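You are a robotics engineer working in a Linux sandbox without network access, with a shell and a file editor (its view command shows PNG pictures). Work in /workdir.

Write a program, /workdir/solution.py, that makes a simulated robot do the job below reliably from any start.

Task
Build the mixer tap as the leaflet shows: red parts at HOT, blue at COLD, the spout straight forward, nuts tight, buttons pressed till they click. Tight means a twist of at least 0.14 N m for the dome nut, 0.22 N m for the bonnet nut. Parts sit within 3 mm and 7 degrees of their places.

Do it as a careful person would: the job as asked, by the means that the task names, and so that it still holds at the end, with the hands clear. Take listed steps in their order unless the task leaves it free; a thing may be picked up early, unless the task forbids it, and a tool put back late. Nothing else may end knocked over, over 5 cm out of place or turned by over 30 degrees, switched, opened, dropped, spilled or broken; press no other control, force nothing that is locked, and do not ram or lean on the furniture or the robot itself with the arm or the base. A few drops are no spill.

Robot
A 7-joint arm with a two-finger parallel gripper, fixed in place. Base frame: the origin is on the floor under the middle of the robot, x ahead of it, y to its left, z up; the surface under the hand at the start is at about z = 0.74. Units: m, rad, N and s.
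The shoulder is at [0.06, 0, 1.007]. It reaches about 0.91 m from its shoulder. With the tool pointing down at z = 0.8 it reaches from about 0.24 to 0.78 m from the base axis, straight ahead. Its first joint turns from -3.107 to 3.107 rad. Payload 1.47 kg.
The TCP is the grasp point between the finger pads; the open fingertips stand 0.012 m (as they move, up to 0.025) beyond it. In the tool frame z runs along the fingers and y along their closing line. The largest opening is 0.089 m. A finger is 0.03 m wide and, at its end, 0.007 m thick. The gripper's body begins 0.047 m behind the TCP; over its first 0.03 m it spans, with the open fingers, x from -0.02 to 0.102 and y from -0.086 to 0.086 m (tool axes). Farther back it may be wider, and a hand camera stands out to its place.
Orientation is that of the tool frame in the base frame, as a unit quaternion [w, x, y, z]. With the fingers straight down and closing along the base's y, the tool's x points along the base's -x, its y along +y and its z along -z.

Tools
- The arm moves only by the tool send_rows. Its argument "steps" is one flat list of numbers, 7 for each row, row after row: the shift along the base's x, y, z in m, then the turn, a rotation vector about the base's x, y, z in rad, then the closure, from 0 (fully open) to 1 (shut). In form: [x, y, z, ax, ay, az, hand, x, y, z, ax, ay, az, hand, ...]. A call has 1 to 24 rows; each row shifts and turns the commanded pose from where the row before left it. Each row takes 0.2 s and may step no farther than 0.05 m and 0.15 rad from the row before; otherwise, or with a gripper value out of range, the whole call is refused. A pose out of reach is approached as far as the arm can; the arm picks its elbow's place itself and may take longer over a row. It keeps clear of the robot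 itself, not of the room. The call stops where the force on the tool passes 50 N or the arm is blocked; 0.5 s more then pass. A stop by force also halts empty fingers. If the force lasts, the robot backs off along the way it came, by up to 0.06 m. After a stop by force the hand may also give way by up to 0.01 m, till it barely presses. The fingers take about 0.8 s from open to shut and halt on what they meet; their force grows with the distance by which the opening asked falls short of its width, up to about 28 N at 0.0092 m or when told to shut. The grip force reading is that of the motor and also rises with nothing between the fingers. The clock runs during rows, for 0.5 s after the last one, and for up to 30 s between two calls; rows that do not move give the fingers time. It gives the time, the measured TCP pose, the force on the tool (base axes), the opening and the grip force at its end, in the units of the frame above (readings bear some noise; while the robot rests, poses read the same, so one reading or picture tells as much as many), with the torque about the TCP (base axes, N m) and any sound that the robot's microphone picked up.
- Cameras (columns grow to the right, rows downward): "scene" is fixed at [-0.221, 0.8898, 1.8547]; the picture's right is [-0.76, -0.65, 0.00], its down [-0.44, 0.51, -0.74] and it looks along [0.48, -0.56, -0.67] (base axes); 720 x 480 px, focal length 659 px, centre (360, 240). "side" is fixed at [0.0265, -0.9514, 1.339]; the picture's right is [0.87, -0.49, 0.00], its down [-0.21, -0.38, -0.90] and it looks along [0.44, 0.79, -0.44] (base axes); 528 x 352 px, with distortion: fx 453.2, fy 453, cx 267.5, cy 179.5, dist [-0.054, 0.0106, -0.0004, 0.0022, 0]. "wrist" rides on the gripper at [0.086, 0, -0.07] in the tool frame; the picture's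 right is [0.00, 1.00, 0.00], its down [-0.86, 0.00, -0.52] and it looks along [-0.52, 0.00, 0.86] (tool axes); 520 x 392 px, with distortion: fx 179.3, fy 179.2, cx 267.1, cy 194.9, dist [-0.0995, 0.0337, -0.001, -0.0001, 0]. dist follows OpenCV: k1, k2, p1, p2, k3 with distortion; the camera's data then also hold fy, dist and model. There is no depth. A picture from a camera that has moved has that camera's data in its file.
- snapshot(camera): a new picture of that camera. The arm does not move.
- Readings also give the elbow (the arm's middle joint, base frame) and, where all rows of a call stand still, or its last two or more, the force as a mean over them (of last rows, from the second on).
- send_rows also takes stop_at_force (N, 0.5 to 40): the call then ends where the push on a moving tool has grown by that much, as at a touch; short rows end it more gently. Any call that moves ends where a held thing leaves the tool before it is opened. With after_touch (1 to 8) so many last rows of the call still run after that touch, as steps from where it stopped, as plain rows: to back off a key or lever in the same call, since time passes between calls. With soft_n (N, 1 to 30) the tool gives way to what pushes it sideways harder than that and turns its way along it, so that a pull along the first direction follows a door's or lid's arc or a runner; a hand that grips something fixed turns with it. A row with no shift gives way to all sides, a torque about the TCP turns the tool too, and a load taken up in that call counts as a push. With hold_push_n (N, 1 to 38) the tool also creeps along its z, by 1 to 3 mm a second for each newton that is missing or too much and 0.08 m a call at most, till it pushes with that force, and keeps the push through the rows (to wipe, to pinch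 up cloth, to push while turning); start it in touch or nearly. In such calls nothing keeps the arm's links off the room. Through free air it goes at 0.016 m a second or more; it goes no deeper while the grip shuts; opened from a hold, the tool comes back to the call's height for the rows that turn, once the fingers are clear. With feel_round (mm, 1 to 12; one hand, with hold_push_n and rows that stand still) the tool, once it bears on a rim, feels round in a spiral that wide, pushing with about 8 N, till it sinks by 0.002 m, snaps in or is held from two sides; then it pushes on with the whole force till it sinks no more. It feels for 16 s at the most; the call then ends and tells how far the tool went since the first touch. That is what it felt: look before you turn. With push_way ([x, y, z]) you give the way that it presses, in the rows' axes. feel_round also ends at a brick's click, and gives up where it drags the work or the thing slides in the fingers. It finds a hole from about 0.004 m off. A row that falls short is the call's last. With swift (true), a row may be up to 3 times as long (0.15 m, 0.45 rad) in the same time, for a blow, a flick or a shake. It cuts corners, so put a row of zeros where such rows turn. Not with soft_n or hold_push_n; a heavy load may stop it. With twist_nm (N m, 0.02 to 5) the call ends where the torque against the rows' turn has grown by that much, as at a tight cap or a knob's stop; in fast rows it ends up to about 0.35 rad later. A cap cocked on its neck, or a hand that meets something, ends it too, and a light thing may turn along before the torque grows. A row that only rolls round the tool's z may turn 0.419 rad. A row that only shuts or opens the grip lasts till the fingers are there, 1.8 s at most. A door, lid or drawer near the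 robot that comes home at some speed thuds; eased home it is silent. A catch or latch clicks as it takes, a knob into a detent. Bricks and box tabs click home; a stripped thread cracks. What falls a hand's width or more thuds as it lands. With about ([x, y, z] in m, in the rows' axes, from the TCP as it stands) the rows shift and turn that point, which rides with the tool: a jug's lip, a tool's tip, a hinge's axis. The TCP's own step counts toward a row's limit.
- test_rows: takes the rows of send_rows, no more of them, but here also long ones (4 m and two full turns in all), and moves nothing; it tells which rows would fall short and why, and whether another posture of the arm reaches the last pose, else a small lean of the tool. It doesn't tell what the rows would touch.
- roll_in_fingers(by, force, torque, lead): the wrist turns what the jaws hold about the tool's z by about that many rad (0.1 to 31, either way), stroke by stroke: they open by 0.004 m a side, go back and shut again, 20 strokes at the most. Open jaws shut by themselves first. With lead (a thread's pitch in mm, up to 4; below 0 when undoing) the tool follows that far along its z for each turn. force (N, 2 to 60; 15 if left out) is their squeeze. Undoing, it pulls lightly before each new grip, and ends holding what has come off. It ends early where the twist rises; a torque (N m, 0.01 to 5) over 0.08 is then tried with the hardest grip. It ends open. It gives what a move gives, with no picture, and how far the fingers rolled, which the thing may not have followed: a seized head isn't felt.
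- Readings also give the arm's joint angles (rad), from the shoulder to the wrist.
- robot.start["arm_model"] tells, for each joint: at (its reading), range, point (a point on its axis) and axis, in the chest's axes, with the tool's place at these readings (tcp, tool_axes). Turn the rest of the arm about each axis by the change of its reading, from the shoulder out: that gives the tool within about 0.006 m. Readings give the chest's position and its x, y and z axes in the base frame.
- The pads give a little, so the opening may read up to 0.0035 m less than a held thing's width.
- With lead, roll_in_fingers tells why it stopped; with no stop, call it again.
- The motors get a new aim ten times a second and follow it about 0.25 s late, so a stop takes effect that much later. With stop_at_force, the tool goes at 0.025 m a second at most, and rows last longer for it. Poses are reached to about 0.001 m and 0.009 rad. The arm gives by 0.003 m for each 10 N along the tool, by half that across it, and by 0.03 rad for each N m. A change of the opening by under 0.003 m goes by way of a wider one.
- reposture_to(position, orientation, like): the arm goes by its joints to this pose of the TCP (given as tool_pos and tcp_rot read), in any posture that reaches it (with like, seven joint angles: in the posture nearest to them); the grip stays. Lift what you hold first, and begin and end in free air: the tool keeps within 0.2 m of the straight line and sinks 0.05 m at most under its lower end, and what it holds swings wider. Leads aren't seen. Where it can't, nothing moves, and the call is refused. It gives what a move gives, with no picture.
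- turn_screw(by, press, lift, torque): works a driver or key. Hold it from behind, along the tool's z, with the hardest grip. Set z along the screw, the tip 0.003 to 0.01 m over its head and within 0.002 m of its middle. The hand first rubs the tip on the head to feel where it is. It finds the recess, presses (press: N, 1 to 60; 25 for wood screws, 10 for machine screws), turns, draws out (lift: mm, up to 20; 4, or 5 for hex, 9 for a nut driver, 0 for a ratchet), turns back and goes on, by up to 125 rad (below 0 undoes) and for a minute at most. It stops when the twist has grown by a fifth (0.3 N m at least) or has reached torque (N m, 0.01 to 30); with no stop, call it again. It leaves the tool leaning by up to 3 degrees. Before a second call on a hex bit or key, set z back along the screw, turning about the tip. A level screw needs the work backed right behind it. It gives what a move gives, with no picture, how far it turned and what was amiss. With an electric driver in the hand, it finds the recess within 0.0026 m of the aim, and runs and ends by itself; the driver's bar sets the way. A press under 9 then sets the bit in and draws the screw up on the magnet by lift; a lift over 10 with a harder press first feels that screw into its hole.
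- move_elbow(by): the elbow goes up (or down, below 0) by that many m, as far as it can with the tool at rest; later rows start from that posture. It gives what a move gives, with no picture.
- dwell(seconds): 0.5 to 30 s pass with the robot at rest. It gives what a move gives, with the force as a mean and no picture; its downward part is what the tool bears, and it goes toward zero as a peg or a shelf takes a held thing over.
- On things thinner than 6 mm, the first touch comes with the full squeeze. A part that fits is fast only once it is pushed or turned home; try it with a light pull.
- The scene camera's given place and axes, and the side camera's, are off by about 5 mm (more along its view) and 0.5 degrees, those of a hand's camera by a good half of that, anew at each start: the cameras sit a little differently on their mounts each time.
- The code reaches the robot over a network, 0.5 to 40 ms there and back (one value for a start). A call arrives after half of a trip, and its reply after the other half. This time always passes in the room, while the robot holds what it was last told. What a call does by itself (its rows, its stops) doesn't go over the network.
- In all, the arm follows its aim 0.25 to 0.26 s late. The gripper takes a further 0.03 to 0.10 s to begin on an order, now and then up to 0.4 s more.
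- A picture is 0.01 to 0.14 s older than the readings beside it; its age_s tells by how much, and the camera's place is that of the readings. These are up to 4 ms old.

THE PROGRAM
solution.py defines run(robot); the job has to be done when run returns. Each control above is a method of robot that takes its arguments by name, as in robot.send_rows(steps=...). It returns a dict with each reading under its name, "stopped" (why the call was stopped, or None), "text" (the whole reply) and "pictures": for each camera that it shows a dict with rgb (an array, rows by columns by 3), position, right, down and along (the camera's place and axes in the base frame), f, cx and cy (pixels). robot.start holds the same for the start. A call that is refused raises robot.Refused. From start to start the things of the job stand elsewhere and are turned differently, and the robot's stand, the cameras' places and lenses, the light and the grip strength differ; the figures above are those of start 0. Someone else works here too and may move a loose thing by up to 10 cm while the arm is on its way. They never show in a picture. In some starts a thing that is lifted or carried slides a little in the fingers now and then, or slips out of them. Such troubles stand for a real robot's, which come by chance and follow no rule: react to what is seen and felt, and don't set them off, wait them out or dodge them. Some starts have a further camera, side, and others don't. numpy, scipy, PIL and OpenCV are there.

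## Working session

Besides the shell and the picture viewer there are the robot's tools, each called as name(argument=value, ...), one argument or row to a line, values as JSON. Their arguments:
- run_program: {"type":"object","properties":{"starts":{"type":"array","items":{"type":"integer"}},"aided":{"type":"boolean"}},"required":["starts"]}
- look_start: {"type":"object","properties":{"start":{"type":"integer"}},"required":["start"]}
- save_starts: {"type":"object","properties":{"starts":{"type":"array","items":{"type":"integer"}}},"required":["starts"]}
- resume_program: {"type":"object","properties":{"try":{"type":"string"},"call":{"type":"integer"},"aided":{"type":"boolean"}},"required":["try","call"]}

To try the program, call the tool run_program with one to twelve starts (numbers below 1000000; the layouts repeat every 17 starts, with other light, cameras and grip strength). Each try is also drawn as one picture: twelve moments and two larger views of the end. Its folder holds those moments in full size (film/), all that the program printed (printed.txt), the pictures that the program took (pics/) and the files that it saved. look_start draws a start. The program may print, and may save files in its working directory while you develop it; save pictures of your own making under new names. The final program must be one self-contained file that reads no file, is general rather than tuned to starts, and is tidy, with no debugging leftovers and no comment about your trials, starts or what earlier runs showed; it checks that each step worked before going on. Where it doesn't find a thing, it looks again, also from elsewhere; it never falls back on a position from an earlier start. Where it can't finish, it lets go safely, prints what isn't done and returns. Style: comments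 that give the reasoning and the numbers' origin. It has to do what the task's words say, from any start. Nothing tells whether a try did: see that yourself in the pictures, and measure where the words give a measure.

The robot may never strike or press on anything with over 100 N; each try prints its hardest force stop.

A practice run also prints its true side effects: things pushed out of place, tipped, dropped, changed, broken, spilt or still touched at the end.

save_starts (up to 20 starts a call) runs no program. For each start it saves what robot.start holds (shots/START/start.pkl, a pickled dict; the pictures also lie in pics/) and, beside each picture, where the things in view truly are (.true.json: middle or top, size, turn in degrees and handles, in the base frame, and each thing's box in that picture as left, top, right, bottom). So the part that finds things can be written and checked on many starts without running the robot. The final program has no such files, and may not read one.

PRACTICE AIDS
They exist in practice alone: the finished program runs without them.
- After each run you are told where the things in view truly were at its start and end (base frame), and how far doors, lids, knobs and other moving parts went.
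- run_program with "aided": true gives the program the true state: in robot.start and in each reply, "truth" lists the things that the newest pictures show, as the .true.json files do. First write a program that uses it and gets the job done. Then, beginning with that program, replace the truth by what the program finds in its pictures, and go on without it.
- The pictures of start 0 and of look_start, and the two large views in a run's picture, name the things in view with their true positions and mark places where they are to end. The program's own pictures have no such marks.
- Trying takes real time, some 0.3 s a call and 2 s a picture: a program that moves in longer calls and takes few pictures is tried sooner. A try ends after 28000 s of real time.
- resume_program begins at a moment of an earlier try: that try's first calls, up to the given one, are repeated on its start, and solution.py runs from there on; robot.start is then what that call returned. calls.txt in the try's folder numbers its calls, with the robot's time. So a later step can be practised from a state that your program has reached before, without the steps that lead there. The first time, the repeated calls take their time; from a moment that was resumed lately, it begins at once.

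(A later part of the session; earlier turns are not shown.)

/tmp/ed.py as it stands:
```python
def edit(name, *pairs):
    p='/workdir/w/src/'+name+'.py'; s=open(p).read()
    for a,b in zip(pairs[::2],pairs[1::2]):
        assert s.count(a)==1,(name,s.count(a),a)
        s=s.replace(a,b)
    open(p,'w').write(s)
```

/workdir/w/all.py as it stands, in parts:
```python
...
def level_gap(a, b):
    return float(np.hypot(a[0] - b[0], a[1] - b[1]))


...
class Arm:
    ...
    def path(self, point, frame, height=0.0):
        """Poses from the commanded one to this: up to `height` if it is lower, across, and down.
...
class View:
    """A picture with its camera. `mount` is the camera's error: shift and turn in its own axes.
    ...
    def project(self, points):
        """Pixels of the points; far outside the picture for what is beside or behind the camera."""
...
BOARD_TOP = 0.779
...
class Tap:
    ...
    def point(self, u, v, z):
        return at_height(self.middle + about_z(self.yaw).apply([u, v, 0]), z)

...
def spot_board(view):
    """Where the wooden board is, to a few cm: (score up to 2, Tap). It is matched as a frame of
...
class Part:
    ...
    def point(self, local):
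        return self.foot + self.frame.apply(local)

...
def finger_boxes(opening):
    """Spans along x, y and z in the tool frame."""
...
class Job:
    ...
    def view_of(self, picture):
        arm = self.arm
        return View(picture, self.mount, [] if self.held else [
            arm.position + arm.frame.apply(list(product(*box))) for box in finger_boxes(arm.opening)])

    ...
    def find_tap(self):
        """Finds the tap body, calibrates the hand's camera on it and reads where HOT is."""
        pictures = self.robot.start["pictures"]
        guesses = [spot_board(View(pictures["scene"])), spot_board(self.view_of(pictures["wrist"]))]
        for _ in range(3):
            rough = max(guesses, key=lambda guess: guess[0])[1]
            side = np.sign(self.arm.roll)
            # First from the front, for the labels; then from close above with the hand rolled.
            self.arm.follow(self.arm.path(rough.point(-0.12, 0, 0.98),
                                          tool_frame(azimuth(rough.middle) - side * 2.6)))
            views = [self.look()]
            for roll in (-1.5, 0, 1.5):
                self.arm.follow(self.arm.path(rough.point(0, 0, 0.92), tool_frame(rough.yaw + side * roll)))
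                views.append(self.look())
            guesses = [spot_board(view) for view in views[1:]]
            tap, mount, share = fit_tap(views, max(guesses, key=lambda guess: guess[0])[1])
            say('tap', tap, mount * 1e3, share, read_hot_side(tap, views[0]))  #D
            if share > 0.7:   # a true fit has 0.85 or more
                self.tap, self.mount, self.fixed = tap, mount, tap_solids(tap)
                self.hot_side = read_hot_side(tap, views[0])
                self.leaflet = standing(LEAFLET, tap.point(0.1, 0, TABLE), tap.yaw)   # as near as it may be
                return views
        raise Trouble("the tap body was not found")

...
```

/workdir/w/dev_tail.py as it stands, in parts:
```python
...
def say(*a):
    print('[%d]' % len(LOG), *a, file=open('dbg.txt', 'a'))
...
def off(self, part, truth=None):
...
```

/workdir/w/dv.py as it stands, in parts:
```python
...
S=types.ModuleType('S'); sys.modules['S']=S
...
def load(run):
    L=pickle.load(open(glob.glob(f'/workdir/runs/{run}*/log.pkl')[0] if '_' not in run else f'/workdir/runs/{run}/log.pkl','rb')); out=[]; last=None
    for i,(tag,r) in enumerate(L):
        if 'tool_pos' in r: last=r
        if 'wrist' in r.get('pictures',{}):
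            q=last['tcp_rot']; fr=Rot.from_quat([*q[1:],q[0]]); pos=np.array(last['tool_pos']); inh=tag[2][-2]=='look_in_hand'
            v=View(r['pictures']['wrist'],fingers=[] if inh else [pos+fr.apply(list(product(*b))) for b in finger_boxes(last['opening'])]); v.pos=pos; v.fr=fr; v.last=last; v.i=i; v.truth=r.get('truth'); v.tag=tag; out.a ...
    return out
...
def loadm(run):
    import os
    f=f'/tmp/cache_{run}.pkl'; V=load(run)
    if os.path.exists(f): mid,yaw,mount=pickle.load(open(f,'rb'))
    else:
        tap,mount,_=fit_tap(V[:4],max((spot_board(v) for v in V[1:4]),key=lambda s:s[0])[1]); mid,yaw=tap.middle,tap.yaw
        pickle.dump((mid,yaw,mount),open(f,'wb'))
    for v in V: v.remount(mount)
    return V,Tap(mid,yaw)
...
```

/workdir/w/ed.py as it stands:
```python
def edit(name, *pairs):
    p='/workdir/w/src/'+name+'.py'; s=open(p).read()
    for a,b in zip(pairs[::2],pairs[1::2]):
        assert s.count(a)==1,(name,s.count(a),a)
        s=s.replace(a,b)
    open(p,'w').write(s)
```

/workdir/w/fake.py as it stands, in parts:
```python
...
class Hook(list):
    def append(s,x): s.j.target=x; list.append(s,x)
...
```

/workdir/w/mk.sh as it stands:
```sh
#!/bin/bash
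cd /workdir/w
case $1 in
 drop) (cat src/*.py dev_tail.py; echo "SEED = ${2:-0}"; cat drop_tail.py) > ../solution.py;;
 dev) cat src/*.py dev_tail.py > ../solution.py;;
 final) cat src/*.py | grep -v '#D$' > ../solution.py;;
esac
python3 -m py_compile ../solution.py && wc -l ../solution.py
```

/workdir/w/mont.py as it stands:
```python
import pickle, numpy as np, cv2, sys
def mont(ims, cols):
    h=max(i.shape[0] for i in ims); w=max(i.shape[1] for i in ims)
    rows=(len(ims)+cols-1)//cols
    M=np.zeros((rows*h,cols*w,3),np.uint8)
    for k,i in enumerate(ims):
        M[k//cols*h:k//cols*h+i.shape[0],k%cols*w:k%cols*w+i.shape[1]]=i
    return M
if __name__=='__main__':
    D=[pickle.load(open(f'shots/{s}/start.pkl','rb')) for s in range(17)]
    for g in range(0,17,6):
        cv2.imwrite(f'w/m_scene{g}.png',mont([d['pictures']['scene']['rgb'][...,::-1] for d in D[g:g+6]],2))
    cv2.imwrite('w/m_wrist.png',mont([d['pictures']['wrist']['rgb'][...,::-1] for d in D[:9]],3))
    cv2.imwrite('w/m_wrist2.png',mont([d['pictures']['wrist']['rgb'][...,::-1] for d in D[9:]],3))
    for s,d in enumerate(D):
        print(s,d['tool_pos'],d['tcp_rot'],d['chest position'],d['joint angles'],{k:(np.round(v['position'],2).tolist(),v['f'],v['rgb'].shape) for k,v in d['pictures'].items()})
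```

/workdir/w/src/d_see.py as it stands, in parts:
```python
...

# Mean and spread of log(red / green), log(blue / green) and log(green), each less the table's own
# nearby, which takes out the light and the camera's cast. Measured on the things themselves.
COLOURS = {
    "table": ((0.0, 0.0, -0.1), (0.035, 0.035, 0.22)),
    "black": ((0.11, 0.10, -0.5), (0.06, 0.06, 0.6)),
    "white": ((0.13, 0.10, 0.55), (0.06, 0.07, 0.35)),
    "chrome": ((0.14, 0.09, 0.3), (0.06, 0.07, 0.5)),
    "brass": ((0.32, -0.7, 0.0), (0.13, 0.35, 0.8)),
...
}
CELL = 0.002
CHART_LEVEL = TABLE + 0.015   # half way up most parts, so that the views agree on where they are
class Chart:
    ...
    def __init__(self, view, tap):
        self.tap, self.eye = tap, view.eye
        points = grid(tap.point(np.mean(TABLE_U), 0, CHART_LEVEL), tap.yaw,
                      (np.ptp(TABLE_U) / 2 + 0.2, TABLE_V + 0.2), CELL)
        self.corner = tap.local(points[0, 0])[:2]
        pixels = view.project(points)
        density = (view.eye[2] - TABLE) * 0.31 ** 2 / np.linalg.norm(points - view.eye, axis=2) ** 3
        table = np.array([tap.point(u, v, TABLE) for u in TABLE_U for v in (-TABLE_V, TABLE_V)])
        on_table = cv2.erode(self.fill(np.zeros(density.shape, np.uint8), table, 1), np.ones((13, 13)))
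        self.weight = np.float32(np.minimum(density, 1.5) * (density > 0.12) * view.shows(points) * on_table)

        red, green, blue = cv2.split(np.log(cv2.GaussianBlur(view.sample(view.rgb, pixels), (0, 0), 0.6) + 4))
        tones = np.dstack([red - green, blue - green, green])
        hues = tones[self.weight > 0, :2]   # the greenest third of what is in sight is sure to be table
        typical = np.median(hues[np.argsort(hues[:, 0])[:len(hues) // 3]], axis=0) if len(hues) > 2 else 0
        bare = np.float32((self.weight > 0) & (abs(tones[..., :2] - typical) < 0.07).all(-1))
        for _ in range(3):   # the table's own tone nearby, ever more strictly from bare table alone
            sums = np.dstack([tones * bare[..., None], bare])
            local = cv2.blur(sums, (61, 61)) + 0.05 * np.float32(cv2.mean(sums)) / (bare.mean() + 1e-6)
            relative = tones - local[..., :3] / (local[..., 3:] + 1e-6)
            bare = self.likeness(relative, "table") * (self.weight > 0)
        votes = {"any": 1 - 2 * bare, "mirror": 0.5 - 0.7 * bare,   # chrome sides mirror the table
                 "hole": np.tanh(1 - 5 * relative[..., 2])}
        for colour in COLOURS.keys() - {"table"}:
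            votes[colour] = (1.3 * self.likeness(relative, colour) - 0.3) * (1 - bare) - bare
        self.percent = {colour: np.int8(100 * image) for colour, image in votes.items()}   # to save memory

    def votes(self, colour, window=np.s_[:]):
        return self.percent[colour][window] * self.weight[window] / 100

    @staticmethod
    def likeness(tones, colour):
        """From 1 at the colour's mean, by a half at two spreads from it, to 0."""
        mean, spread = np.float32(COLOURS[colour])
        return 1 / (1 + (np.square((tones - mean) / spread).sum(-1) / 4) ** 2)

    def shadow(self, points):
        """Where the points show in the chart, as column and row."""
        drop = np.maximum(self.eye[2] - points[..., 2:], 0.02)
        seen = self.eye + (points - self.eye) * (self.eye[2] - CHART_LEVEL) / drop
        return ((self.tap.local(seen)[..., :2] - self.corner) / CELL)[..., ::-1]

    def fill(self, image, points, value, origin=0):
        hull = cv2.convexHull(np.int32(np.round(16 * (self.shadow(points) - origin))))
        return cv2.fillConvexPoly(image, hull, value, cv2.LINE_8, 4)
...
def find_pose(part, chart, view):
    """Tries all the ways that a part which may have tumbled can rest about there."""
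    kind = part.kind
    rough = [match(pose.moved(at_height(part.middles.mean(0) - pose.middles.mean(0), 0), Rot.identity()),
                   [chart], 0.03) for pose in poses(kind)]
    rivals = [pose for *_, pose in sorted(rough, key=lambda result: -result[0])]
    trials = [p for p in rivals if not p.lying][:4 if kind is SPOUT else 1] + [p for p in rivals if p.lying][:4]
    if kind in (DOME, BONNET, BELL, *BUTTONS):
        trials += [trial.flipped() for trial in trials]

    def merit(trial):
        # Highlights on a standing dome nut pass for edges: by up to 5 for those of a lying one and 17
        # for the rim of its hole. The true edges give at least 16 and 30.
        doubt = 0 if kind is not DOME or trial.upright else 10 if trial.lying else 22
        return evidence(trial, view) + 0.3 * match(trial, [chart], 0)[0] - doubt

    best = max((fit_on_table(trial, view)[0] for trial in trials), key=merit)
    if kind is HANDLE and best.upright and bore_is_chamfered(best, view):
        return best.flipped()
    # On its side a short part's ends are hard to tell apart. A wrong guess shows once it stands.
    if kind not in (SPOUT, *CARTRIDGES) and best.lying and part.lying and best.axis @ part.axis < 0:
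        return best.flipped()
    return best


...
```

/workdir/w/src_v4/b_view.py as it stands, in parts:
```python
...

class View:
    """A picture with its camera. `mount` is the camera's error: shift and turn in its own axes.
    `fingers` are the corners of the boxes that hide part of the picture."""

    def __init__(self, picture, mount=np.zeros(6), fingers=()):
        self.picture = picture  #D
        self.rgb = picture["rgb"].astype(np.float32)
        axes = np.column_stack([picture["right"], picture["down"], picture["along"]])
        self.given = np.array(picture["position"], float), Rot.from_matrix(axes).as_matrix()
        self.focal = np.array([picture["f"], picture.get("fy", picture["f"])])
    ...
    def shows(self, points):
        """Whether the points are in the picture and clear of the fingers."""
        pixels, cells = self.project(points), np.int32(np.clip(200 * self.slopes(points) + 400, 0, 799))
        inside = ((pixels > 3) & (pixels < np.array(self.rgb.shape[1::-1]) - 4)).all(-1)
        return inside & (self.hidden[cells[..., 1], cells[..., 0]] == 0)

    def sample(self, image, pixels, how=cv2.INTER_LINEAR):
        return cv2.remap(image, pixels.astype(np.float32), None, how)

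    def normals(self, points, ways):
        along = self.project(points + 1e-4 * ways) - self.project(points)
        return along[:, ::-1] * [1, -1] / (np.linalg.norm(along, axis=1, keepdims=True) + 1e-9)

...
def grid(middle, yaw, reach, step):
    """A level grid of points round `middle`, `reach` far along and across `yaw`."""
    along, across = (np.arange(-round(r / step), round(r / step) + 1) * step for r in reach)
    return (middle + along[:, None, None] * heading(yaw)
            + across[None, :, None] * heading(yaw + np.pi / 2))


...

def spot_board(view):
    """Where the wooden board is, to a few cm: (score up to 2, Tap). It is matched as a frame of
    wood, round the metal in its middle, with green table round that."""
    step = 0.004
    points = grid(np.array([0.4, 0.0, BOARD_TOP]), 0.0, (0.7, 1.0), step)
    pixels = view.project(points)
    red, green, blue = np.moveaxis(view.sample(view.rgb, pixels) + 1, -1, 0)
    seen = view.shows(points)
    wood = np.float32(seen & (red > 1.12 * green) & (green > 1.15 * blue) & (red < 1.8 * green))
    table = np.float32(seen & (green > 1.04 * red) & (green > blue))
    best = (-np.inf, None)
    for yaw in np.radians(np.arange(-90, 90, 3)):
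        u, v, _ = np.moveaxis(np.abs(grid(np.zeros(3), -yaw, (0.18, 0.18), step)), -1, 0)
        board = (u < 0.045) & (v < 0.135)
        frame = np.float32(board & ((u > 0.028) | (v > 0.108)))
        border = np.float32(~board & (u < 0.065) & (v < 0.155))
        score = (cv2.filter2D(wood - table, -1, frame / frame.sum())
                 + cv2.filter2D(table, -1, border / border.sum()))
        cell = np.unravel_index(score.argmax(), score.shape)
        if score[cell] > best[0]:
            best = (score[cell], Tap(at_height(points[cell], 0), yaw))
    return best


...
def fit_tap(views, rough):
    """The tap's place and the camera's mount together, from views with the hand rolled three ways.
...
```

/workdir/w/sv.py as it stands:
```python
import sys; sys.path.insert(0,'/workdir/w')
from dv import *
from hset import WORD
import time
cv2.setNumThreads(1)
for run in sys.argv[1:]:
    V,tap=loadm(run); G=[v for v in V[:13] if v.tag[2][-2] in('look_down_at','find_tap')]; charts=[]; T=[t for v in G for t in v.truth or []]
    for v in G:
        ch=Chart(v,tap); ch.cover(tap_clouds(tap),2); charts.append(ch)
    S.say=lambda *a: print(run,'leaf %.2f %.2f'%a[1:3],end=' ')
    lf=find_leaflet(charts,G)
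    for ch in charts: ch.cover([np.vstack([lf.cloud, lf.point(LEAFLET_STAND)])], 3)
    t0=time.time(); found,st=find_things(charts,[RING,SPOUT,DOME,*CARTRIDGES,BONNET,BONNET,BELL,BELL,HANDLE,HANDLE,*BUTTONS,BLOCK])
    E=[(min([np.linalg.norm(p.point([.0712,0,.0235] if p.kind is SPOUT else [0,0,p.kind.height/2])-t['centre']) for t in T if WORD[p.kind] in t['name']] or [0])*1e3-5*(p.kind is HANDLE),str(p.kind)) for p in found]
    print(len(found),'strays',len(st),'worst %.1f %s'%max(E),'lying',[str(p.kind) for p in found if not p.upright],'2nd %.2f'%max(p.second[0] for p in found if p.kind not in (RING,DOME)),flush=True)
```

```bash
cd /workdir/w; cat fake.py | head -50; timeout 500 python3 fake.py 2>&1 | tail -20
```

```text
# kinematic planning test
from dv import *
import time,traceback
KN={k.name:k for k in [RING,SPOUT,DOME,*CARTRIDGES,BONNET,BELL,HANDLE,*BUTTONS,BLOCK,LEAFLET]}
LAY=pickle.load(open('lay.pkl','rb')); MSG=[]
S.say=lambda *a: MSG.append(' '.join(map(str,a)))
S.print=lambda *a: None
stretch=lambda p,f: np.linalg.norm(posture(p,f)[0])
class R:
    Refused=KeyError
    def __init__(s): s.p=np.array([.44,-.15,1.1]); s.f=tool_frame(0.); s.j7=azimuth(s.p); s.o=.0885; s.start=s.rd(); s.n=0; s.worst=(1,'')
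    def rd(s):
        x,y,z,w=s.f.as_quat(); return dict(tool_pos=s.p.copy(),tcp_rot=[w,x,y,z],opening=s.o,text='',stopped=None,grasp_force=0,ft_force=0,**{'joint angles':[0,0,0,0,0,0,s.j7]})
    def send_rows(s,steps,**k):
        J=s.job
        for r in np.reshape(steps,(-1,7)):
            assert np.linalg.norm(r[:3])<=.05 and (np.linalg.norm(r[3:6])<=.15 or abs(r[3:5]).max()<1e-9), r
            s.p=s.p+r[:3]; s.f=Rot.from_rotvec(r[3:6])*s.f; s.j7+=wrap(posture(s.p,s.f)[2]-s.j7); s.o=max(.0885*(1-r[6]),J.w if r[6]==1 else 0); s.n+=1
            sk=s.p+s.f.apply(hand_skin(round(s.o,3)))
            c=clearance(sk,J.solids(but=J.target)); who=[f.name for f in traceback.extract_stack()[-6:-2]]
            if c<s.worst[0] and 'straighten_spout' not in who: s.worst=(round(c,4),who,str(J.target and J.target.kind))
            if stretch(s.p,s.f)>.652 or abs(s.j7)>3.0 or posture(s.p,s.f)[1][0]<-.4: raise Trouble("LIMIT %.3f %.2f %.2f %s"%(stretch(s.p,s.f),s.j7,posture(s.p,s.f)[1][0],who))
        return s.rd()
class J(Job):
    target=None; w=0
    def survey(s,v=()): 
        if s.arm.aim[2]<.95: s.arm.shift((.95-s.arm.aim[2])*UP) if stretch(at_height(s.arm.aim,.95),s.arm.aim_frame)<.645 else None
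    def look_closely(s,p): s.target=p; return p,[]
    def look_in_hand(s): pass
    def lower_onto(s,place):
        g=s.held.carried_to(place); s.travel(g.point+(.882+.025-place.kind.rest)*UP,g.frame); s.target=None; s.arm.heard='snap'; return True
    def screw_down(s,p): pass
    def straighten_spout(s): pass
    def put_down(s,p):
        a=s.arm; f=a.feel; a.feel=lambda by,force=5: f(-SLIDE_ROOM*UP); n=len(s.loose); g=s.arm.shift
        s.loose=Hook(s.loose); s.loose.j=s
        try: Job.put_down(s,p)
        finally: a.feel=f; s.loose=list(s.loose)
class Hook(list):
    def append(s,x): s.j.target=x; list.append(s,x)
_g=Arm.grip
def grip(a,o):
    if o==0: a.robot.job.w=a.robot.job.gw
    _g(a,o)
Arm.grip=grip
_r=Grasp.backed
def make(name):
    mid,yaw,P=LAY[name]; r=R(); j=J(r); r.job=j; j.tap=Tap(mid,yaw); j.fixed=tap_solids(j.tap)
    P=[Part(KN[k],f,Rot.from_quat(q)) for k,f,q in P]; j.leaflet=[p for p in P if p.kind is LEAFLET][0]; j.loose=[p for p in P if p.kind is not LEAFLET]
    def b(g,by): j.gw=g.width; return _r(g,by)
015_start0 ok rows 716 cpu 3 worst  moves ['bonnet nut [-0.176  0.044  0.74 ] [0. 0. 1.]', 'blue cartridge [-0.011  0.164  0.751] [-0.4  0.9  0. ]', 'bell cover [ 0.166 -0.483  0.74 ] [0. 0. 1.]', 'blue button [0.174 0.392 0.74 ] [0. 0. 1.]'] 
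015_start13 ok rows 706 cpu 5 worst  moves ['bell cover [-0.123  0.05   0.74 ] [0. 0. 1.]', 'bell cover [ 0.086 -0.087  0.74 ] [0. 0. 1.]', 'spout [ 0.006 -0.379  0.74 ] [0. 0. 1.]'] 
015_start2 ok rows 596 cpu 4 worst  moves ['bell cover [-0.106  0.001  0.74 ] [0. 0. 1.]'] 
016_start18 ok rows 671 cpu 4 worst  moves ['handle [-0.115  0.02   0.74 ] [0. 0. 1.]', 'spout [ 0.243 -0.395  0.74 ] [0. 0. 1.]', 'blue button [0.141 0.332 0.74 ] [0. 0. 1.]'] 
016_start20 ok rows 677 cpu 3 worst  moves ['spout [-0.097 -0.375  0.74 ] [0. 0. 1.]', 'red cartridge [0.254 0.288 0.74 ] [0. 0. 1.]'] 
016_start21 ok rows 741 cpu 4 worst  moves ['bell cover [-0.189 -0.011  0.74 ] [0. 0. 1.]', 'handle [-0.098 -0.001  0.74 ] [0. 0. 1.]', 'spout [ 0.061 -0.23   0.74 ] [0. 0. 1.]', 'bell cover [-0.192 -0.373  0.74 ] [0. 0. 1.]'] 
016_start22 ok rows 675 cpu 5 worst  moves ['bell cover [-0.209  0.021  0.74 ] [0. 0. 1.]', 'dome nut [-0.116 -0.058  0.74 ] [0. 0. 1.]', 'red cartridge [0.128 0.319 0.74 ] [0. 0. 1.]', 'handle [ 0.084 -0.403  0.74 ] [0. 0. 1.]'] 
016_start23 ok rows 631 cpu 3 worst  moves ['handle [ 0.213 -0.265  0.74 ] [0. 0. 1.]', 'red button [0.113 0.255 0.74 ] [0. 0. 1.]', 'blue button [0.141 0.387 0.74 ] [0. 0. 1.]'] 
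016_start24 ok rows 618 cpu 4 worst  moves ['dome nut [-0.147 -0.024  0.74 ] [0. 0. 1.]', 'bonnet nut [-0.175  0.046  0.74 ] [0. 0. 1.]'] 
016_start25 ok rows 682 cpu 4 worst  moves ['dome nut [-0.182 -0.047  0.74 ] [0. 0. 1.]', 'bonnet nut [-0.091  0.041  0.74 ] [0. 0. 1.]', 'blue button [0.104 0.447 0.74 ] [0. 0. 1.]'] 
016_start26 ok rows 710 cpu 6 worst  moves ['red cartridge [-0.142 -0.008  0.74 ] [0. 0. 1.]', 'handle [-0.074 -0.08   0.74 ] [0. 0. 1.]', 'blue cartridge [-0.096  0.026  0.74 ] [0. 0. 1.]'] 
016_start27 ok rows 623 cpu 3 worst  moves ['red cartridge [0.226 0.236 0.74 ] [0. 0. 1.]'] 
016_start28 ok rows 654 cpu 4 worst (np.float64(0.0026), ['move_to_free_place', 'take', 'feel', 'shift'], 'blue button') moves ['bonnet nut [-0.144 -0.004  0.74 ] [0. 0. 1.]', 'blue button [0.207 0.27  0.74 ] [0. 0. 1.]'] 
016_start29 ok rows 677 cpu 4 worst  moves ['handle [ 0.094 -0.055  0.74 ] [0. 0. 1.]', 'bonnet nut [-0.106 -0.045  0.74 ] [0. 0. 1.]', 'bell cover [ 0.074 -0.47   0.74 ] [0. 0. 1.]'] 
016_start32 ok rows 684 cpu 4 worst  moves ['dome nut [-0.118  0.002  0.74 ] [0. 0. 1.]', 'bearing ring [-0.038  0.242  0.74 ] [0. 0. 1.]', 'spout [ 0.022 -0.518  0.74 ] [0. 0. 1.]', 'red button [-0.094  0.324  0.74 ] [0. 0. 1.]'] 
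```

save_starts(
  starts=[100,101,102,103,104,105,106,107,108,109,110,111,112,113,114,115,116,117,118,119],
)

```text
shots/100: start.pkl, pics/000_scene.true.json, pics/000_wrist.true.json, pics/000_side.true.json
shots/101: start.pkl, pics/000_scene.true.json, pics/000_wrist.true.json, pics/000_side.true.json
shots/102: start.pkl, pics/000_scene.true.json, pics/000_wrist.true.json, pics/000_side.true.json
shots/103: start.pkl, pics/000_scene.true.json, pics/000_wrist.true.json, pics/000_side.true.json
shots/104: start.pkl, pics/000_scene.true.json, pics/000_wrist.true.json, pics/000_side.true.json
shots/105: start.pkl, pics/000_scene.true.json, pics/000_wrist.true.json, pics/000_side.true.json
shots/106: start.pkl, pics/000_scene.true.json, pics/000_wrist.true.json, pics/000_side.true.json
shots/107: start.pkl, pics/000_scene.true.json, pics/000_wrist.true.json, pics/000_side.true.json
shots/108: start.pkl, pics/000_scene.true.json, pics/000_wrist.true.json, pics/000_side.true.json
shots/109: start.pkl, pics/000_scene.true.json, pics/000_wrist.true.json, pics/000_side.true.json
shots/110: start.pkl, pics/000_scene.true.json, pics/000_wrist.true.json, pics/000_side.true.json
shots/111: start.pkl, pics/000_scene.true.json, pics/000_wrist.true.json, pics/000_side.true.json
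shots/112: start.pkl, pics/000_scene.true.json, pics/000_wrist.true.json, pics/000_side.true.json
shots/113: start.pkl, pics/000_scene.true.json, pics/000_wrist.true.json, pics/000_side.true.json
shots/114: start.pkl, pics/000_scene.true.json, pics/000_wrist.true.json, pics/000_side.true.json
shots/115: start.pkl, pics/000_scene.true.json, pics/000_wrist.true.json, pics/000_side.true.json
shots/116: start.pkl, pics/000_scene.true.json, pics/000_wrist.true.json, pics/000_side.true.json
shots/117: start.pkl, pics/000_scene.true.json, pics/000_wrist.true.json, pics/000_side.true.json
shots/118: start.pkl, pics/000_scene.true.json, pics/000_wrist.true.json, pics/000_side.true.json
shots/119: start.pkl, pics/000_scene.true.json, pics/000_wrist.true.json, pics/000_side.true.json
```

save_starts(
  starts=[120,121,122,123,124,125,126,127,128,129,130,131,132,133,134,135,136,137,138,139],
)

```text
shots/120: start.pkl, pics/000_scene.true.json, pics/000_wrist.true.json, pics/000_side.true.json
shots/121: start.pkl, pics/000_scene.true.json, pics/000_wrist.true.json, pics/000_side.true.json
shots/122: start.pkl, pics/000_scene.true.json, pics/000_wrist.true.json, pics/000_side.true.json
shots/123: start.pkl, pics/000_scene.true.json, pics/000_wrist.true.json, pics/000_side.true.json
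shots/124: start.pkl, pics/000_scene.true.json, pics/000_wrist.true.json, pics/000_side.true.json
shots/125: start.pkl, pics/000_scene.true.json, pics/000_wrist.true.json, pics/000_side.true.json
shots/126: start.pkl, pics/000_scene.true.json, pics/000_wrist.true.json, pics/000_side.true.json
shots/127: start.pkl, pics/000_scene.true.json, pics/000_wrist.true.json, pics/000_side.true.json
shots/128: start.pkl, pics/000_scene.true.json, pics/000_wrist.true.json, pics/000_side.true.json
shots/129: start.pkl, pics/000_scene.true.json, pics/000_wrist.true.json, pics/000_side.true.json
shots/130: start.pkl, pics/000_scene.true.json, pics/000_wrist.true.json, pics/000_side.true.json
shots/131: start.pkl, pics/000_scene.true.json, pics/000_wrist.true.json, pics/000_side.true.json
shots/132: start.pkl, pics/000_scene.true.json, pics/000_wrist.true.json, pics/000_side.true.json
shots/133: start.pkl, pics/000_scene.true.json, pics/000_wrist.true.json, pics/000_side.true.json
shots/134: start.pkl, pics/000_scene.true.json, pics/000_wrist.true.json, pics/000_side.true.json
shots/135: start.pkl, pics/000_scene.true.json, pics/000_wrist.true.json, pics/000_side.true.json
shots/136: start.pkl, pics/000_scene.true.json, pics/000_wrist.true.json, pics/000_side.true.json
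shots/137: start.pkl, pics/000_scene.true.json, pics/000_wrist.true.json, pics/000_side.true.json
shots/138: start.pkl, pics/000_scene.true.json, pics/000_wrist.true.json, pics/000_side.true.json
shots/139: start.pkl, pics/000_scene.true.json, pics/000_wrist.true.json, pics/000_side.true.json
```

save_starts(
  starts=[140,141,142,143,144,145,146,147,148,149,150,151,152,153,154,155,156,157,158,159],
)

```text
shots/140: start.pkl, pics/000_scene.true.json, pics/000_wrist.true.json, pics/000_side.true.json
shots/141: start.pkl, pics/000_scene.true.json, pics/000_wrist.true.json, pics/000_side.true.json
shots/142: start.pkl, pics/000_scene.true.json, pics/000_wrist.true.json, pics/000_side.true.json
shots/143: start.pkl, pics/000_scene.true.json, pics/000_wrist.true.json, pics/000_side.true.json
shots/144: start.pkl, pics/000_scene.true.json, pics/000_wrist.true.json, pics/000_side.true.json
shots/145: start.pkl, pics/000_scene.true.json, pics/000_wrist.true.json, pics/000_side.true.json
shots/146: start.pkl, pics/000_scene.true.json, pics/000_wrist.true.json, pics/000_side.true.json
shots/147: start.pkl, pics/000_scene.true.json, pics/000_wrist.true.json, pics/000_side.true.json
shots/148: start.pkl, pics/000_scene.true.json, pics/000_wrist.true.json, pics/000_side.true.json
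shots/149: start.pkl, pics/000_scene.true.json, pics/000_wrist.true.json, pics/000_side.true.json
shots/150: start.pkl, pics/000_scene.true.json, pics/000_wrist.true.json, pics/000_side.true.json
shots/151: start.pkl, pics/000_scene.true.json, pics/000_wrist.true.json, pics/000_side.true.json
shots/152: start.pkl, pics/000_scene.true.json, pics/000_wrist.true.json, pics/000_side.true.json
shots/153: start.pkl, pics/000_scene.true.json, pics/000_wrist.true.json, pics/000_side.true.json
shots/154: start.pkl, pics/000_scene.true.json, pics/000_wrist.true.json, pics/000_side.true.json
shots/155: start.pkl, pics/000_scene.true.json, pics/000_wrist.true.json, pics/000_side.true.json
shots/156: start.pkl, pics/000_scene.true.json, pics/000_wrist.true.json, pics/000_side.true.json
shots/157: start.pkl, pics/000_scene.true.json, pics/000_wrist.true.json, pics/000_side.true.json
shots/158: start.pkl, pics/000_scene.true.json, pics/000_wrist.true.json, pics/000_side.true.json
shots/159: start.pkl, pics/000_scene.true.json, pics/000_wrist.true.json, pics/000_side.true.json
```

```bash
cd /workdir/w; cat > sb.py <<'E'
from dv import *
import collections
cv2.setNumThreads(1)
R=collections.defaultdict(list)
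for s in list(range(0,37))+list(range(100,160)):
    try: st=pickle.load(open(f'/workdir/shots/{s}/start.pkl','rb'))
    except FileNotFoundError: continue
    q=st['tcp_rot']; fr=Rot.from_quat([*q[1:],q[0]]); pos=np.array(st['tool_pos']); P=st['pictures']
    a=spot_board(View(P['scene'])); b=spot_board(View(P['wrist'],fingers=[pos+fr.apply(list(product(*b))) for b in finger_boxes(st['opening'])]))
    R[s%17].append((s,a,b))
for k in sorted(R):
    best=[max(a,b,key=lambda g:g[0]) for s,a,b in R[k]]; m=np.median([g[1].middle for g in best],0); y=np.median([g[1].yaw for g in best])
    print(k,m[:2].round(2),round(np.degrees(y)),' '.join('%d:%.1f/%.1f%s'%(s,a[0],b[0],'' if level_gap(g[1].middle,m)<.02 and abs(g[1].yaw-y)<.11 else ' BAD(%d,%d)'%(1e3*level_gap(g[1].middle,m),np.degrees(g[1].yaw-y))) for (s,a,b),g in zip(R[k],best)))
E
timeout 570 python3 sb.py
```

```text
0 [0.5  0.03] 0 0:1.4/1.6 17:1.3/1.5 34:1.6/1.6 102:1.2/1.5 119:1.4/1.5 136:1.5/1.5 153:1.5/1.6
1 [0.46 0.38] 45 1:1.5/1.3 18:1.5/1.3 35:1.3/1.3 BAD(24,0) 103:1.4/1.3 120:1.2/1.3 137:1.6/1.5 154:1.4/1.2
2 [0.55 0.03] 0 2:1.4/1.0 19:1.4/1.5 36:1.5/1.4 BAD(21,0) 104:1.3/1.4 121:1.4/1.3 138:1.3/0.8 155:1.3/1.0
3 [0.55 0.08] 0 3:1.4/1.5 20:1.3/1.5 105:1.6/1.5 122:1.3/1.5 139:1.4/1.5 156:1.4/1.5
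4 [ 0.55 -0.31] 0 4:1.5/1.2 21:1.2/1.6 106:1.3/0.9 123:1.2/1.2 BAD(36,0) 140:1.5/0.8 157:1.6/1.4
5 [0.44 0.41] 45 5:1.3/1.6 22:1.6/1.5 107:1.5/1.1 124:1.3/1.3 141:1.5/1.4 158:1.4/1.4
6 [ 0.48 -0.37] -45 6:1.5/1.4 23:1.3/1.5 108:1.6/1.3 125:1.2/1.3 142:1.3/1.4 159:1.5/1.4
7 [0.55 0.13] 0 7:1.3/1.3 24:1.4/1.3 109:1.5/1.0 126:1.5/1.5 143:1.5/1.4
8 [0.55 0.04] 0 8:1.1/1.4 25:1.1/1.1 110:1.5/1.2 127:1.5/1.3 144:1.4/1.4
9 [0.6  0.08] 0 9:1.5/1.1 26:1.5/1.4 111:1.4/1.4 128:1.3/1.4 145:1.4/1.2
10 [0.37 0.48] 45 10:1.4/1.2 27:1.3/1.2 BAD(20,0) 112:1.5/0.9 129:1.5/1.1 146:1.4/1.5
11 [0.47 0.37] 48 11:1.6/1.2 28:1.3/1.5 113:1.5/1.3 130:1.5/1.4 147:1.3/1.3
12 [0.44 0.41] 45 12:1.4/1.0 29:1.2/1.6 114:1.3/1.7 131:1.2/1.1 148:1.3/1.3
13 [ 0.55 -0.02] 0 13:1.3/1.5 30:1.3/1.3 115:1.2/1.4 132:1.3/1.4 149:1.3/0.9
14 [0.59 0.13] 0 14:1.5/1.4 31:1.2/1.2 116:1.4/1.1 133:1.4/1.1 150:1.5/1.4
15 [0.44 0.54] 45 15:1.4/1.4 32:1.4/1.2 100:1.4/1.4 117:1.3/1.2 BAD(382,0) 134:1.4/1.3 151:1.4/1.0
16 [0.55 0.13] 0 16:1.3/0.9 33:1.5/1.3 101:1.4/0.4 118:1.4/1.4 135:1.5/1.1 152:1.4/1.5
```

```bash
cd /workdir/w; cat > /tmp/b.py <<'E'
import sys; sys.path.insert(0,'/workdir/w')
from dv import *
ims=[]
for s in (117,):
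    st=pickle.load(open(f'/workdir/shots/{s}/start.pkl','rb')); P=st['pictures']
    for cam in ('scene','wrist'):
        v=View(P[cam]); sc,t=spot_board(v); print(cam,sc,t)
        im=P[cam]['rgb'][...,::-1].copy(); cv2.polylines(im,[np.int32(v.project(np.array([t.point(a*.044,b*.134,BOARD_TOP) for a,b in((1,1),(1,-1),(-1,-1),(-1,1))])))],True,(255,0,255)); ims.append(cv2.resize(im,None,fx=480/im.shape[0],fy=480/im.shape[0]))
cv2.imwrite('/tmp/x.png',np.hstack(ims))
E
python3 /tmp/b.py
```

```text
scene 1.2621486 Tap(middle=array([0.132, 0.316, 0.   ]), yaw=np.float64(0.7853981633974483))
wrist 1.2901232 Tap(middle=array([0.436, 0.552, 0.   ]), yaw=np.float64(0.7853981633974483))
```

View /tmp/x.png

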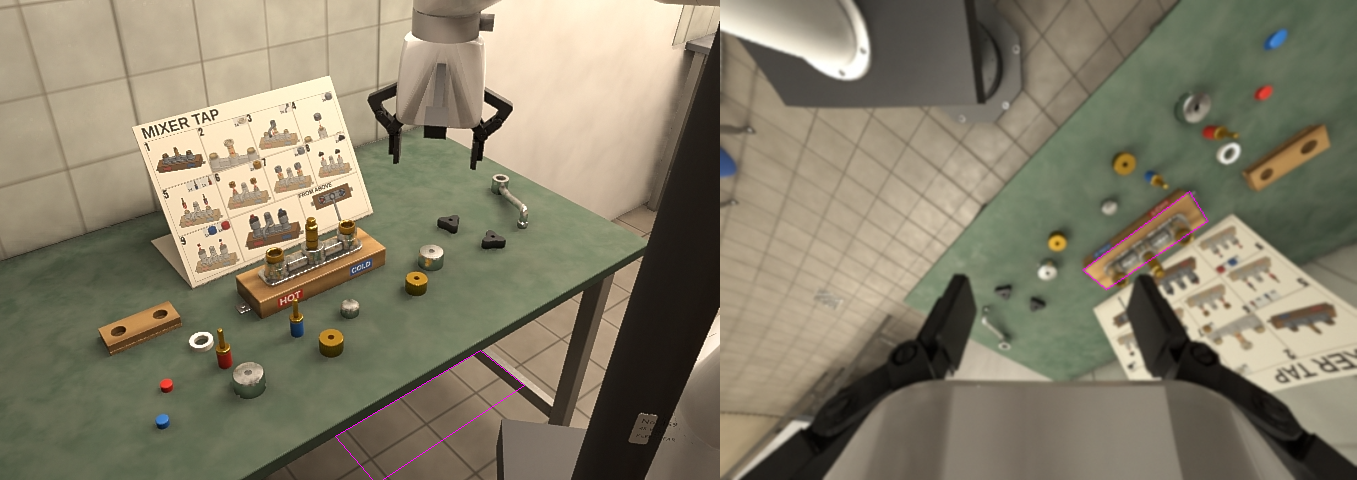

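```bash
cd /workdir/w; python3 - <<'E'
from ed import edit
s=open('src/d_see.py').read()
col=s[s.index('# Mean and spread of log'):s.index('CELL = 0.002')]
edit('d_see',col,'',
'''        red, green, blue = cv2.split(np.log(cv2.GaussianBlur(view.sample(view.rgb, pixels), (0, 0), 0.6) + 4))
        tones = np.dstack([red - green, blue - green, green])
        hues = tones[self.weight > 0, :2]   # the greenest third of what is in sight is sure to be table
        typical = np.median(hues[np.argsort(hues[:, 0])[:len(hues) // 3]], axis=0) if len(hues) > 2 else 0
        bare = np.float32((self.weight > 0) & (abs(tones[..., :2] - typical) < 0.07).all(-1))
''','''        tones = view.tones(points, self.weight > 0)
        bare = np.float32((self.weight > 0) & (abs(tones[..., :2]) < 0.07).all(-1))
''',
'''        pixels = view.project(points)
        density''','''        density''',
'''    @staticmethod
    def likeness(tones, colour):
        """From 1 at the colour's mean, by a half at two spreads from it, to 0."""
        mean, spread = np.float32(COLOURS[colour])
        return 1 / (1 + (np.square((tones - mean) / spread).sum(-1) / 4) ** 2)

''','',
'self.likeness(relative, "table")','likeness(relative, "table")','self.likeness(relative, colour)','likeness(relative, colour)')
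s=open('src/b_view.py').read()
old=s[s.index('def spot_board'):s.index('    best = (-np.inf, None)')]
edit('b_view','class View:\n',col+'''

def likeness(tones, colour):
    """From 1 at the colour's mean, by a half at two spreads from it, to 0."""
    mean, spread = np.float32(COLOURS[colour])[:, :tones.shape[-1]]
    return 1 / (1 + (np.square((tones - mean) / spread).sum(-1) / 4) ** 2)


class View:
''',
'''    def normals(self, points, ways):''','''    def tones(self, points, seen):
        """The colours at a grid of points, as in COLOURS, with the table's typical hue taken off.
        The greenest fifth of what is seen is sure to be table."""
        image = cv2.GaussianBlur(self.sample(self.rgb, self.project(points)), (0, 0), 0.6)
        red, green, blue = cv2.split(np.log(image + 4))
        hues = np.dstack([red - green, blue - green])
        if seen.any():
            greenest = np.argsort(hues[seen].max(1))[:seen.sum() // 5 + 1]
            hues -= np.median(hues[seen][greenest], axis=0)
        return np.dstack([hues, green])

    def normals(self, points, ways):''',
old,'''def spot_board(views):
    """Where the wooden board is, to a few cm. It is matched as a frame of wood, round the metal
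    in its middle, with green table round that."""
    step = 0.004
    points = grid(np.array([0.4, 0.0, BOARD_TOP]), 0.0, (0.7, 1.0), step)
    wood, table = np.zeros((2, *points.shape[:2]), np.float32)
    for view in views:
        seen = view.shows(points)
        hues = view.tones(points, seen)[..., :2]
        wood += seen * likeness(hues, "wood")
        table += seen * likeness(hues, "table")
''',
'''    return best


def tap_outline''','''    say('board', best[0] / len(views))  #D
    return best[1]


def tap_outline''')
edit('e_job',
'''        pictures = self.robot.start["pictures"]
        guesses = [spot_board(View(pictures["scene"])), spot_board(self.view_of(pictures["wrist"]))]
        for _ in range(3):
            rough = max(guesses, key=lambda guess: guess[0])[1]
''','''        rough = spot_board([View(picture) for picture in self.robot.start["pictures"].values()])
        for _ in range(3):
''','''            guesses = [spot_board(view) for view in views[1:]]
            tap, mount, share = fit_tap(views, max(guesses, key=lambda guess: guess[0])[1])
''','''            rough = spot_board(views[1:])
            tap, mount, share = fit_tap(views, rough)
''')
E
sed -i 's/max((spot_board(v) for v in V\[1:4\]),key=lambda s:s\[0\])\[1\]/spot_board(V[1:4])/' dv.py
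cat > sb.py <<'E'
from dv import *
import collections
cv2.setNumThreads(1)
R=collections.defaultdict(list); sc=[]
S.say=lambda *a: sc.append(a[1])
for s in list(range(0,37))+list(range(100,160)):
    try: st=pickle.load(open(f'/workdir/shots/{s}/start.pkl','rb'))
    except FileNotFoundError: continue
    P=st['pictures']; g=spot_board([View(P[c]) for c in sys.argv[1:] if c in P]); R[s%17].append((s,sc[-1],g))
for k in sorted(R):
    m=np.median([g.middle for *_,g in R[k]],0); y=np.median([g.yaw for *_,g in R[k]])
    print(k,m[:2].round(2),round(np.degrees(y)),' '.join('%d:%.1f%s'%(s,a,'' if level_gap(g.middle,m)<.02 and abs(g.yaw-y)<.11 else ' BAD(%d,%d)'%(1e3*level_gap(g.middle,m),np.degrees(g.yaw-y))) for s,a,g in R[k]))
E
(timeout 560 python3 sb.py scene > /tmp/o1 2>&1 &) ; timeout 560 python3 sb.py scene wrist side; sleep 5; grep BAD /tmp/o1
```

```text
0 [0.5  0.03] 0 0:1.2 17:1.1 34:1.2 102:1.0 119:1.1 136:1.1 153:1.1
1 [0.47 0.38] 48 1:1.1 18:1.1 35:1.1 103:1.1 120:1.1 137:1.1 154:1.1
2 [0.55 0.03] 0 2:0.8 19:1.1 36:1.0 104:1.0 121:1.0 138:1.0 155:0.9
3 [0.55 0.08] 0 3:1.1 20:1.1 105:1.1 122:1.1 139:1.1 156:1.1
4 [ 0.55 -0.31] 2 4:1.1 21:1.1 106:1.0 123:0.9 140:1.0 157:1.1
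5 [0.44 0.41] 46 5:1.1 22:1.2 107:1.1 124:1.1 141:1.1 158:1.2
6 [ 0.48 -0.37] -45 6:1.2 23:1.1 108:1.1 125:1.1 142:1.1 159:1.1
7 [0.55 0.13] 0 7:1.0 24:1.1 109:1.1 126:1.1 143:1.1
8 [0.55 0.04] 0 8:1.0 25:1.0 110:1.1 127:1.1 144:1.0
9 [0.6  0.08] 0 9:1.0 26:1.1 111:1.1 128:1.1 145:1.1
10 [0.37 0.48] 45 10:1.0 27:0.9 112:1.0 129:0.9 146:1.1
11 [0.47 0.37] 45 11:1.0 28:1.1 113:1.1 130:1.1 147:1.0
12 [0.44 0.41] 45 12:1.0 29:1.1 114:1.1 131:0.9 148:1.0
13 [ 0.55 -0.02] 0 13:1.0 30:1.0 115:1.0 132:1.1 149:1.0
14 [0.6  0.13] 0 14:1.1 31:0.9 116:1.0 133:0.9 150:1.1
15 [0.44 0.55] 46 15:1.0 32:1.0 100:1.1 117:1.0 134:1.0 151:0.9
16 [0.55 0.13] -2 16:0.9 33:1.1 101:0.9 118:1.1 135:1.0 152:1.0
1 [0.46 0.38] 45 1:1.3 18:1.4 35:1.1 BAD(24,0) 103:1.2 120:1.2 BAD(23,-2) 137:1.4 154:1.2
2 [0.55 0.02] 0 2:1.2 19:1.2 36:1.2 104:1.2 121:1.2 BAD(21,0) 138:1.1 155:1.2
4 [ 0.55 -0.31] 0 4:1.3 21:1.0 BAD(32,0) 106:1.2 123:1.1 BAD(29,3) 140:1.4 157:1.4
7 [0.55 0.13] 0 7:1.2 24:1.2 109:1.3 126:1.3 BAD(20,0) 143:1.3
11 [0.48 0.37] 48 11:1.4 BAD(20,0) 28:1.2 113:1.3 130:1.4 147:1.2
12 [0.44 0.41] 45 12:1.3 29:1.0 BAD(22,0) 114:1.1 131:1.1 148:1.2
13 [ 0.55 -0.01] 0 13:1.3 BAD(28,0) 30:1.1 BAD(30,0) 115:1.1 132:1.2 149:1.2 BAD(24,0)
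14 [0.59 0.13] 0 14:1.3 31:1.1 BAD(20,0) 116:1.2 133:1.2 BAD(36,0) 150:1.3 BAD(20,0)
15 [0.44 0.54] 45 15:1.3 32:1.3 100:1.3 117:1.0 BAD(42,0) 134:1.2 151:1.3
```

```bash
cd /workdir/w; cat > /tmp/b.py <<'E'
import sys; sys.path.insert(0,'/workdir/w')
from dv import *
S.say=lambda *a:None
for d in sorted(glob.glob('/workdir/runs/026_*/log.pkl'))+sorted(glob.glob('/workdir/runs/018_*/log.pkl')):
    run=d.split('/')[-2]; V=load(run); r=spot_board(V[1:4]); tap,m,sh=fit_tap(V[:4],r); mid,yaw,mount=pickle.load(open(f'/tmp/cache_{run}.pkl','rb'))
    print(run[-2:],'%.0f %.2f %.2f;'%(1e3*level_gap(r.middle,mid),1e3*level_gap(tap.middle,mid),sh),end=' ')
E
(python3 sv.py 026_start45 026_start51 018_start28 026_start44 > /tmp/o1 2>&1 &); python3 /tmp/b.py; echo; sleep 20; cat /tmp/o1; bash mk.sh drop 1
```

```text
41 2 0.00 0.90; 42 2 0.01 0.89; 43 1 0.02 0.80; 44 3 0.00 0.87; 45 2 0.00 0.85; 46 3 0.01 0.86; 47 2 0.01 0.88; 48 2 0.02 0.87; 49 1 0.00 0.89; 50 2 0.02 0.81; 51 2 0.00 0.86; 14 3 0.01 0.89; 16 3 0.01 0.89; 18 3 0.01 0.85; 20 2 0.01 0.91; 22 2 0.00 0.88; 23 1 0.01 0.88; 26 1 0.00 0.87; 27 4 0.01 0.83; 28 2 0.00 0.88; 32 3 0.00 0.86; 
026_start45 leaf 0.89 0.50 14 strays 0 worst 2.5 wooden block lying [] 2nd 0.80
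026_start51 leaf 0.89 0.47 14 strays 1 worst 10.1 wooden block lying ['blue cartridge'] 2nd 0.82
1893 ../solution.py
```

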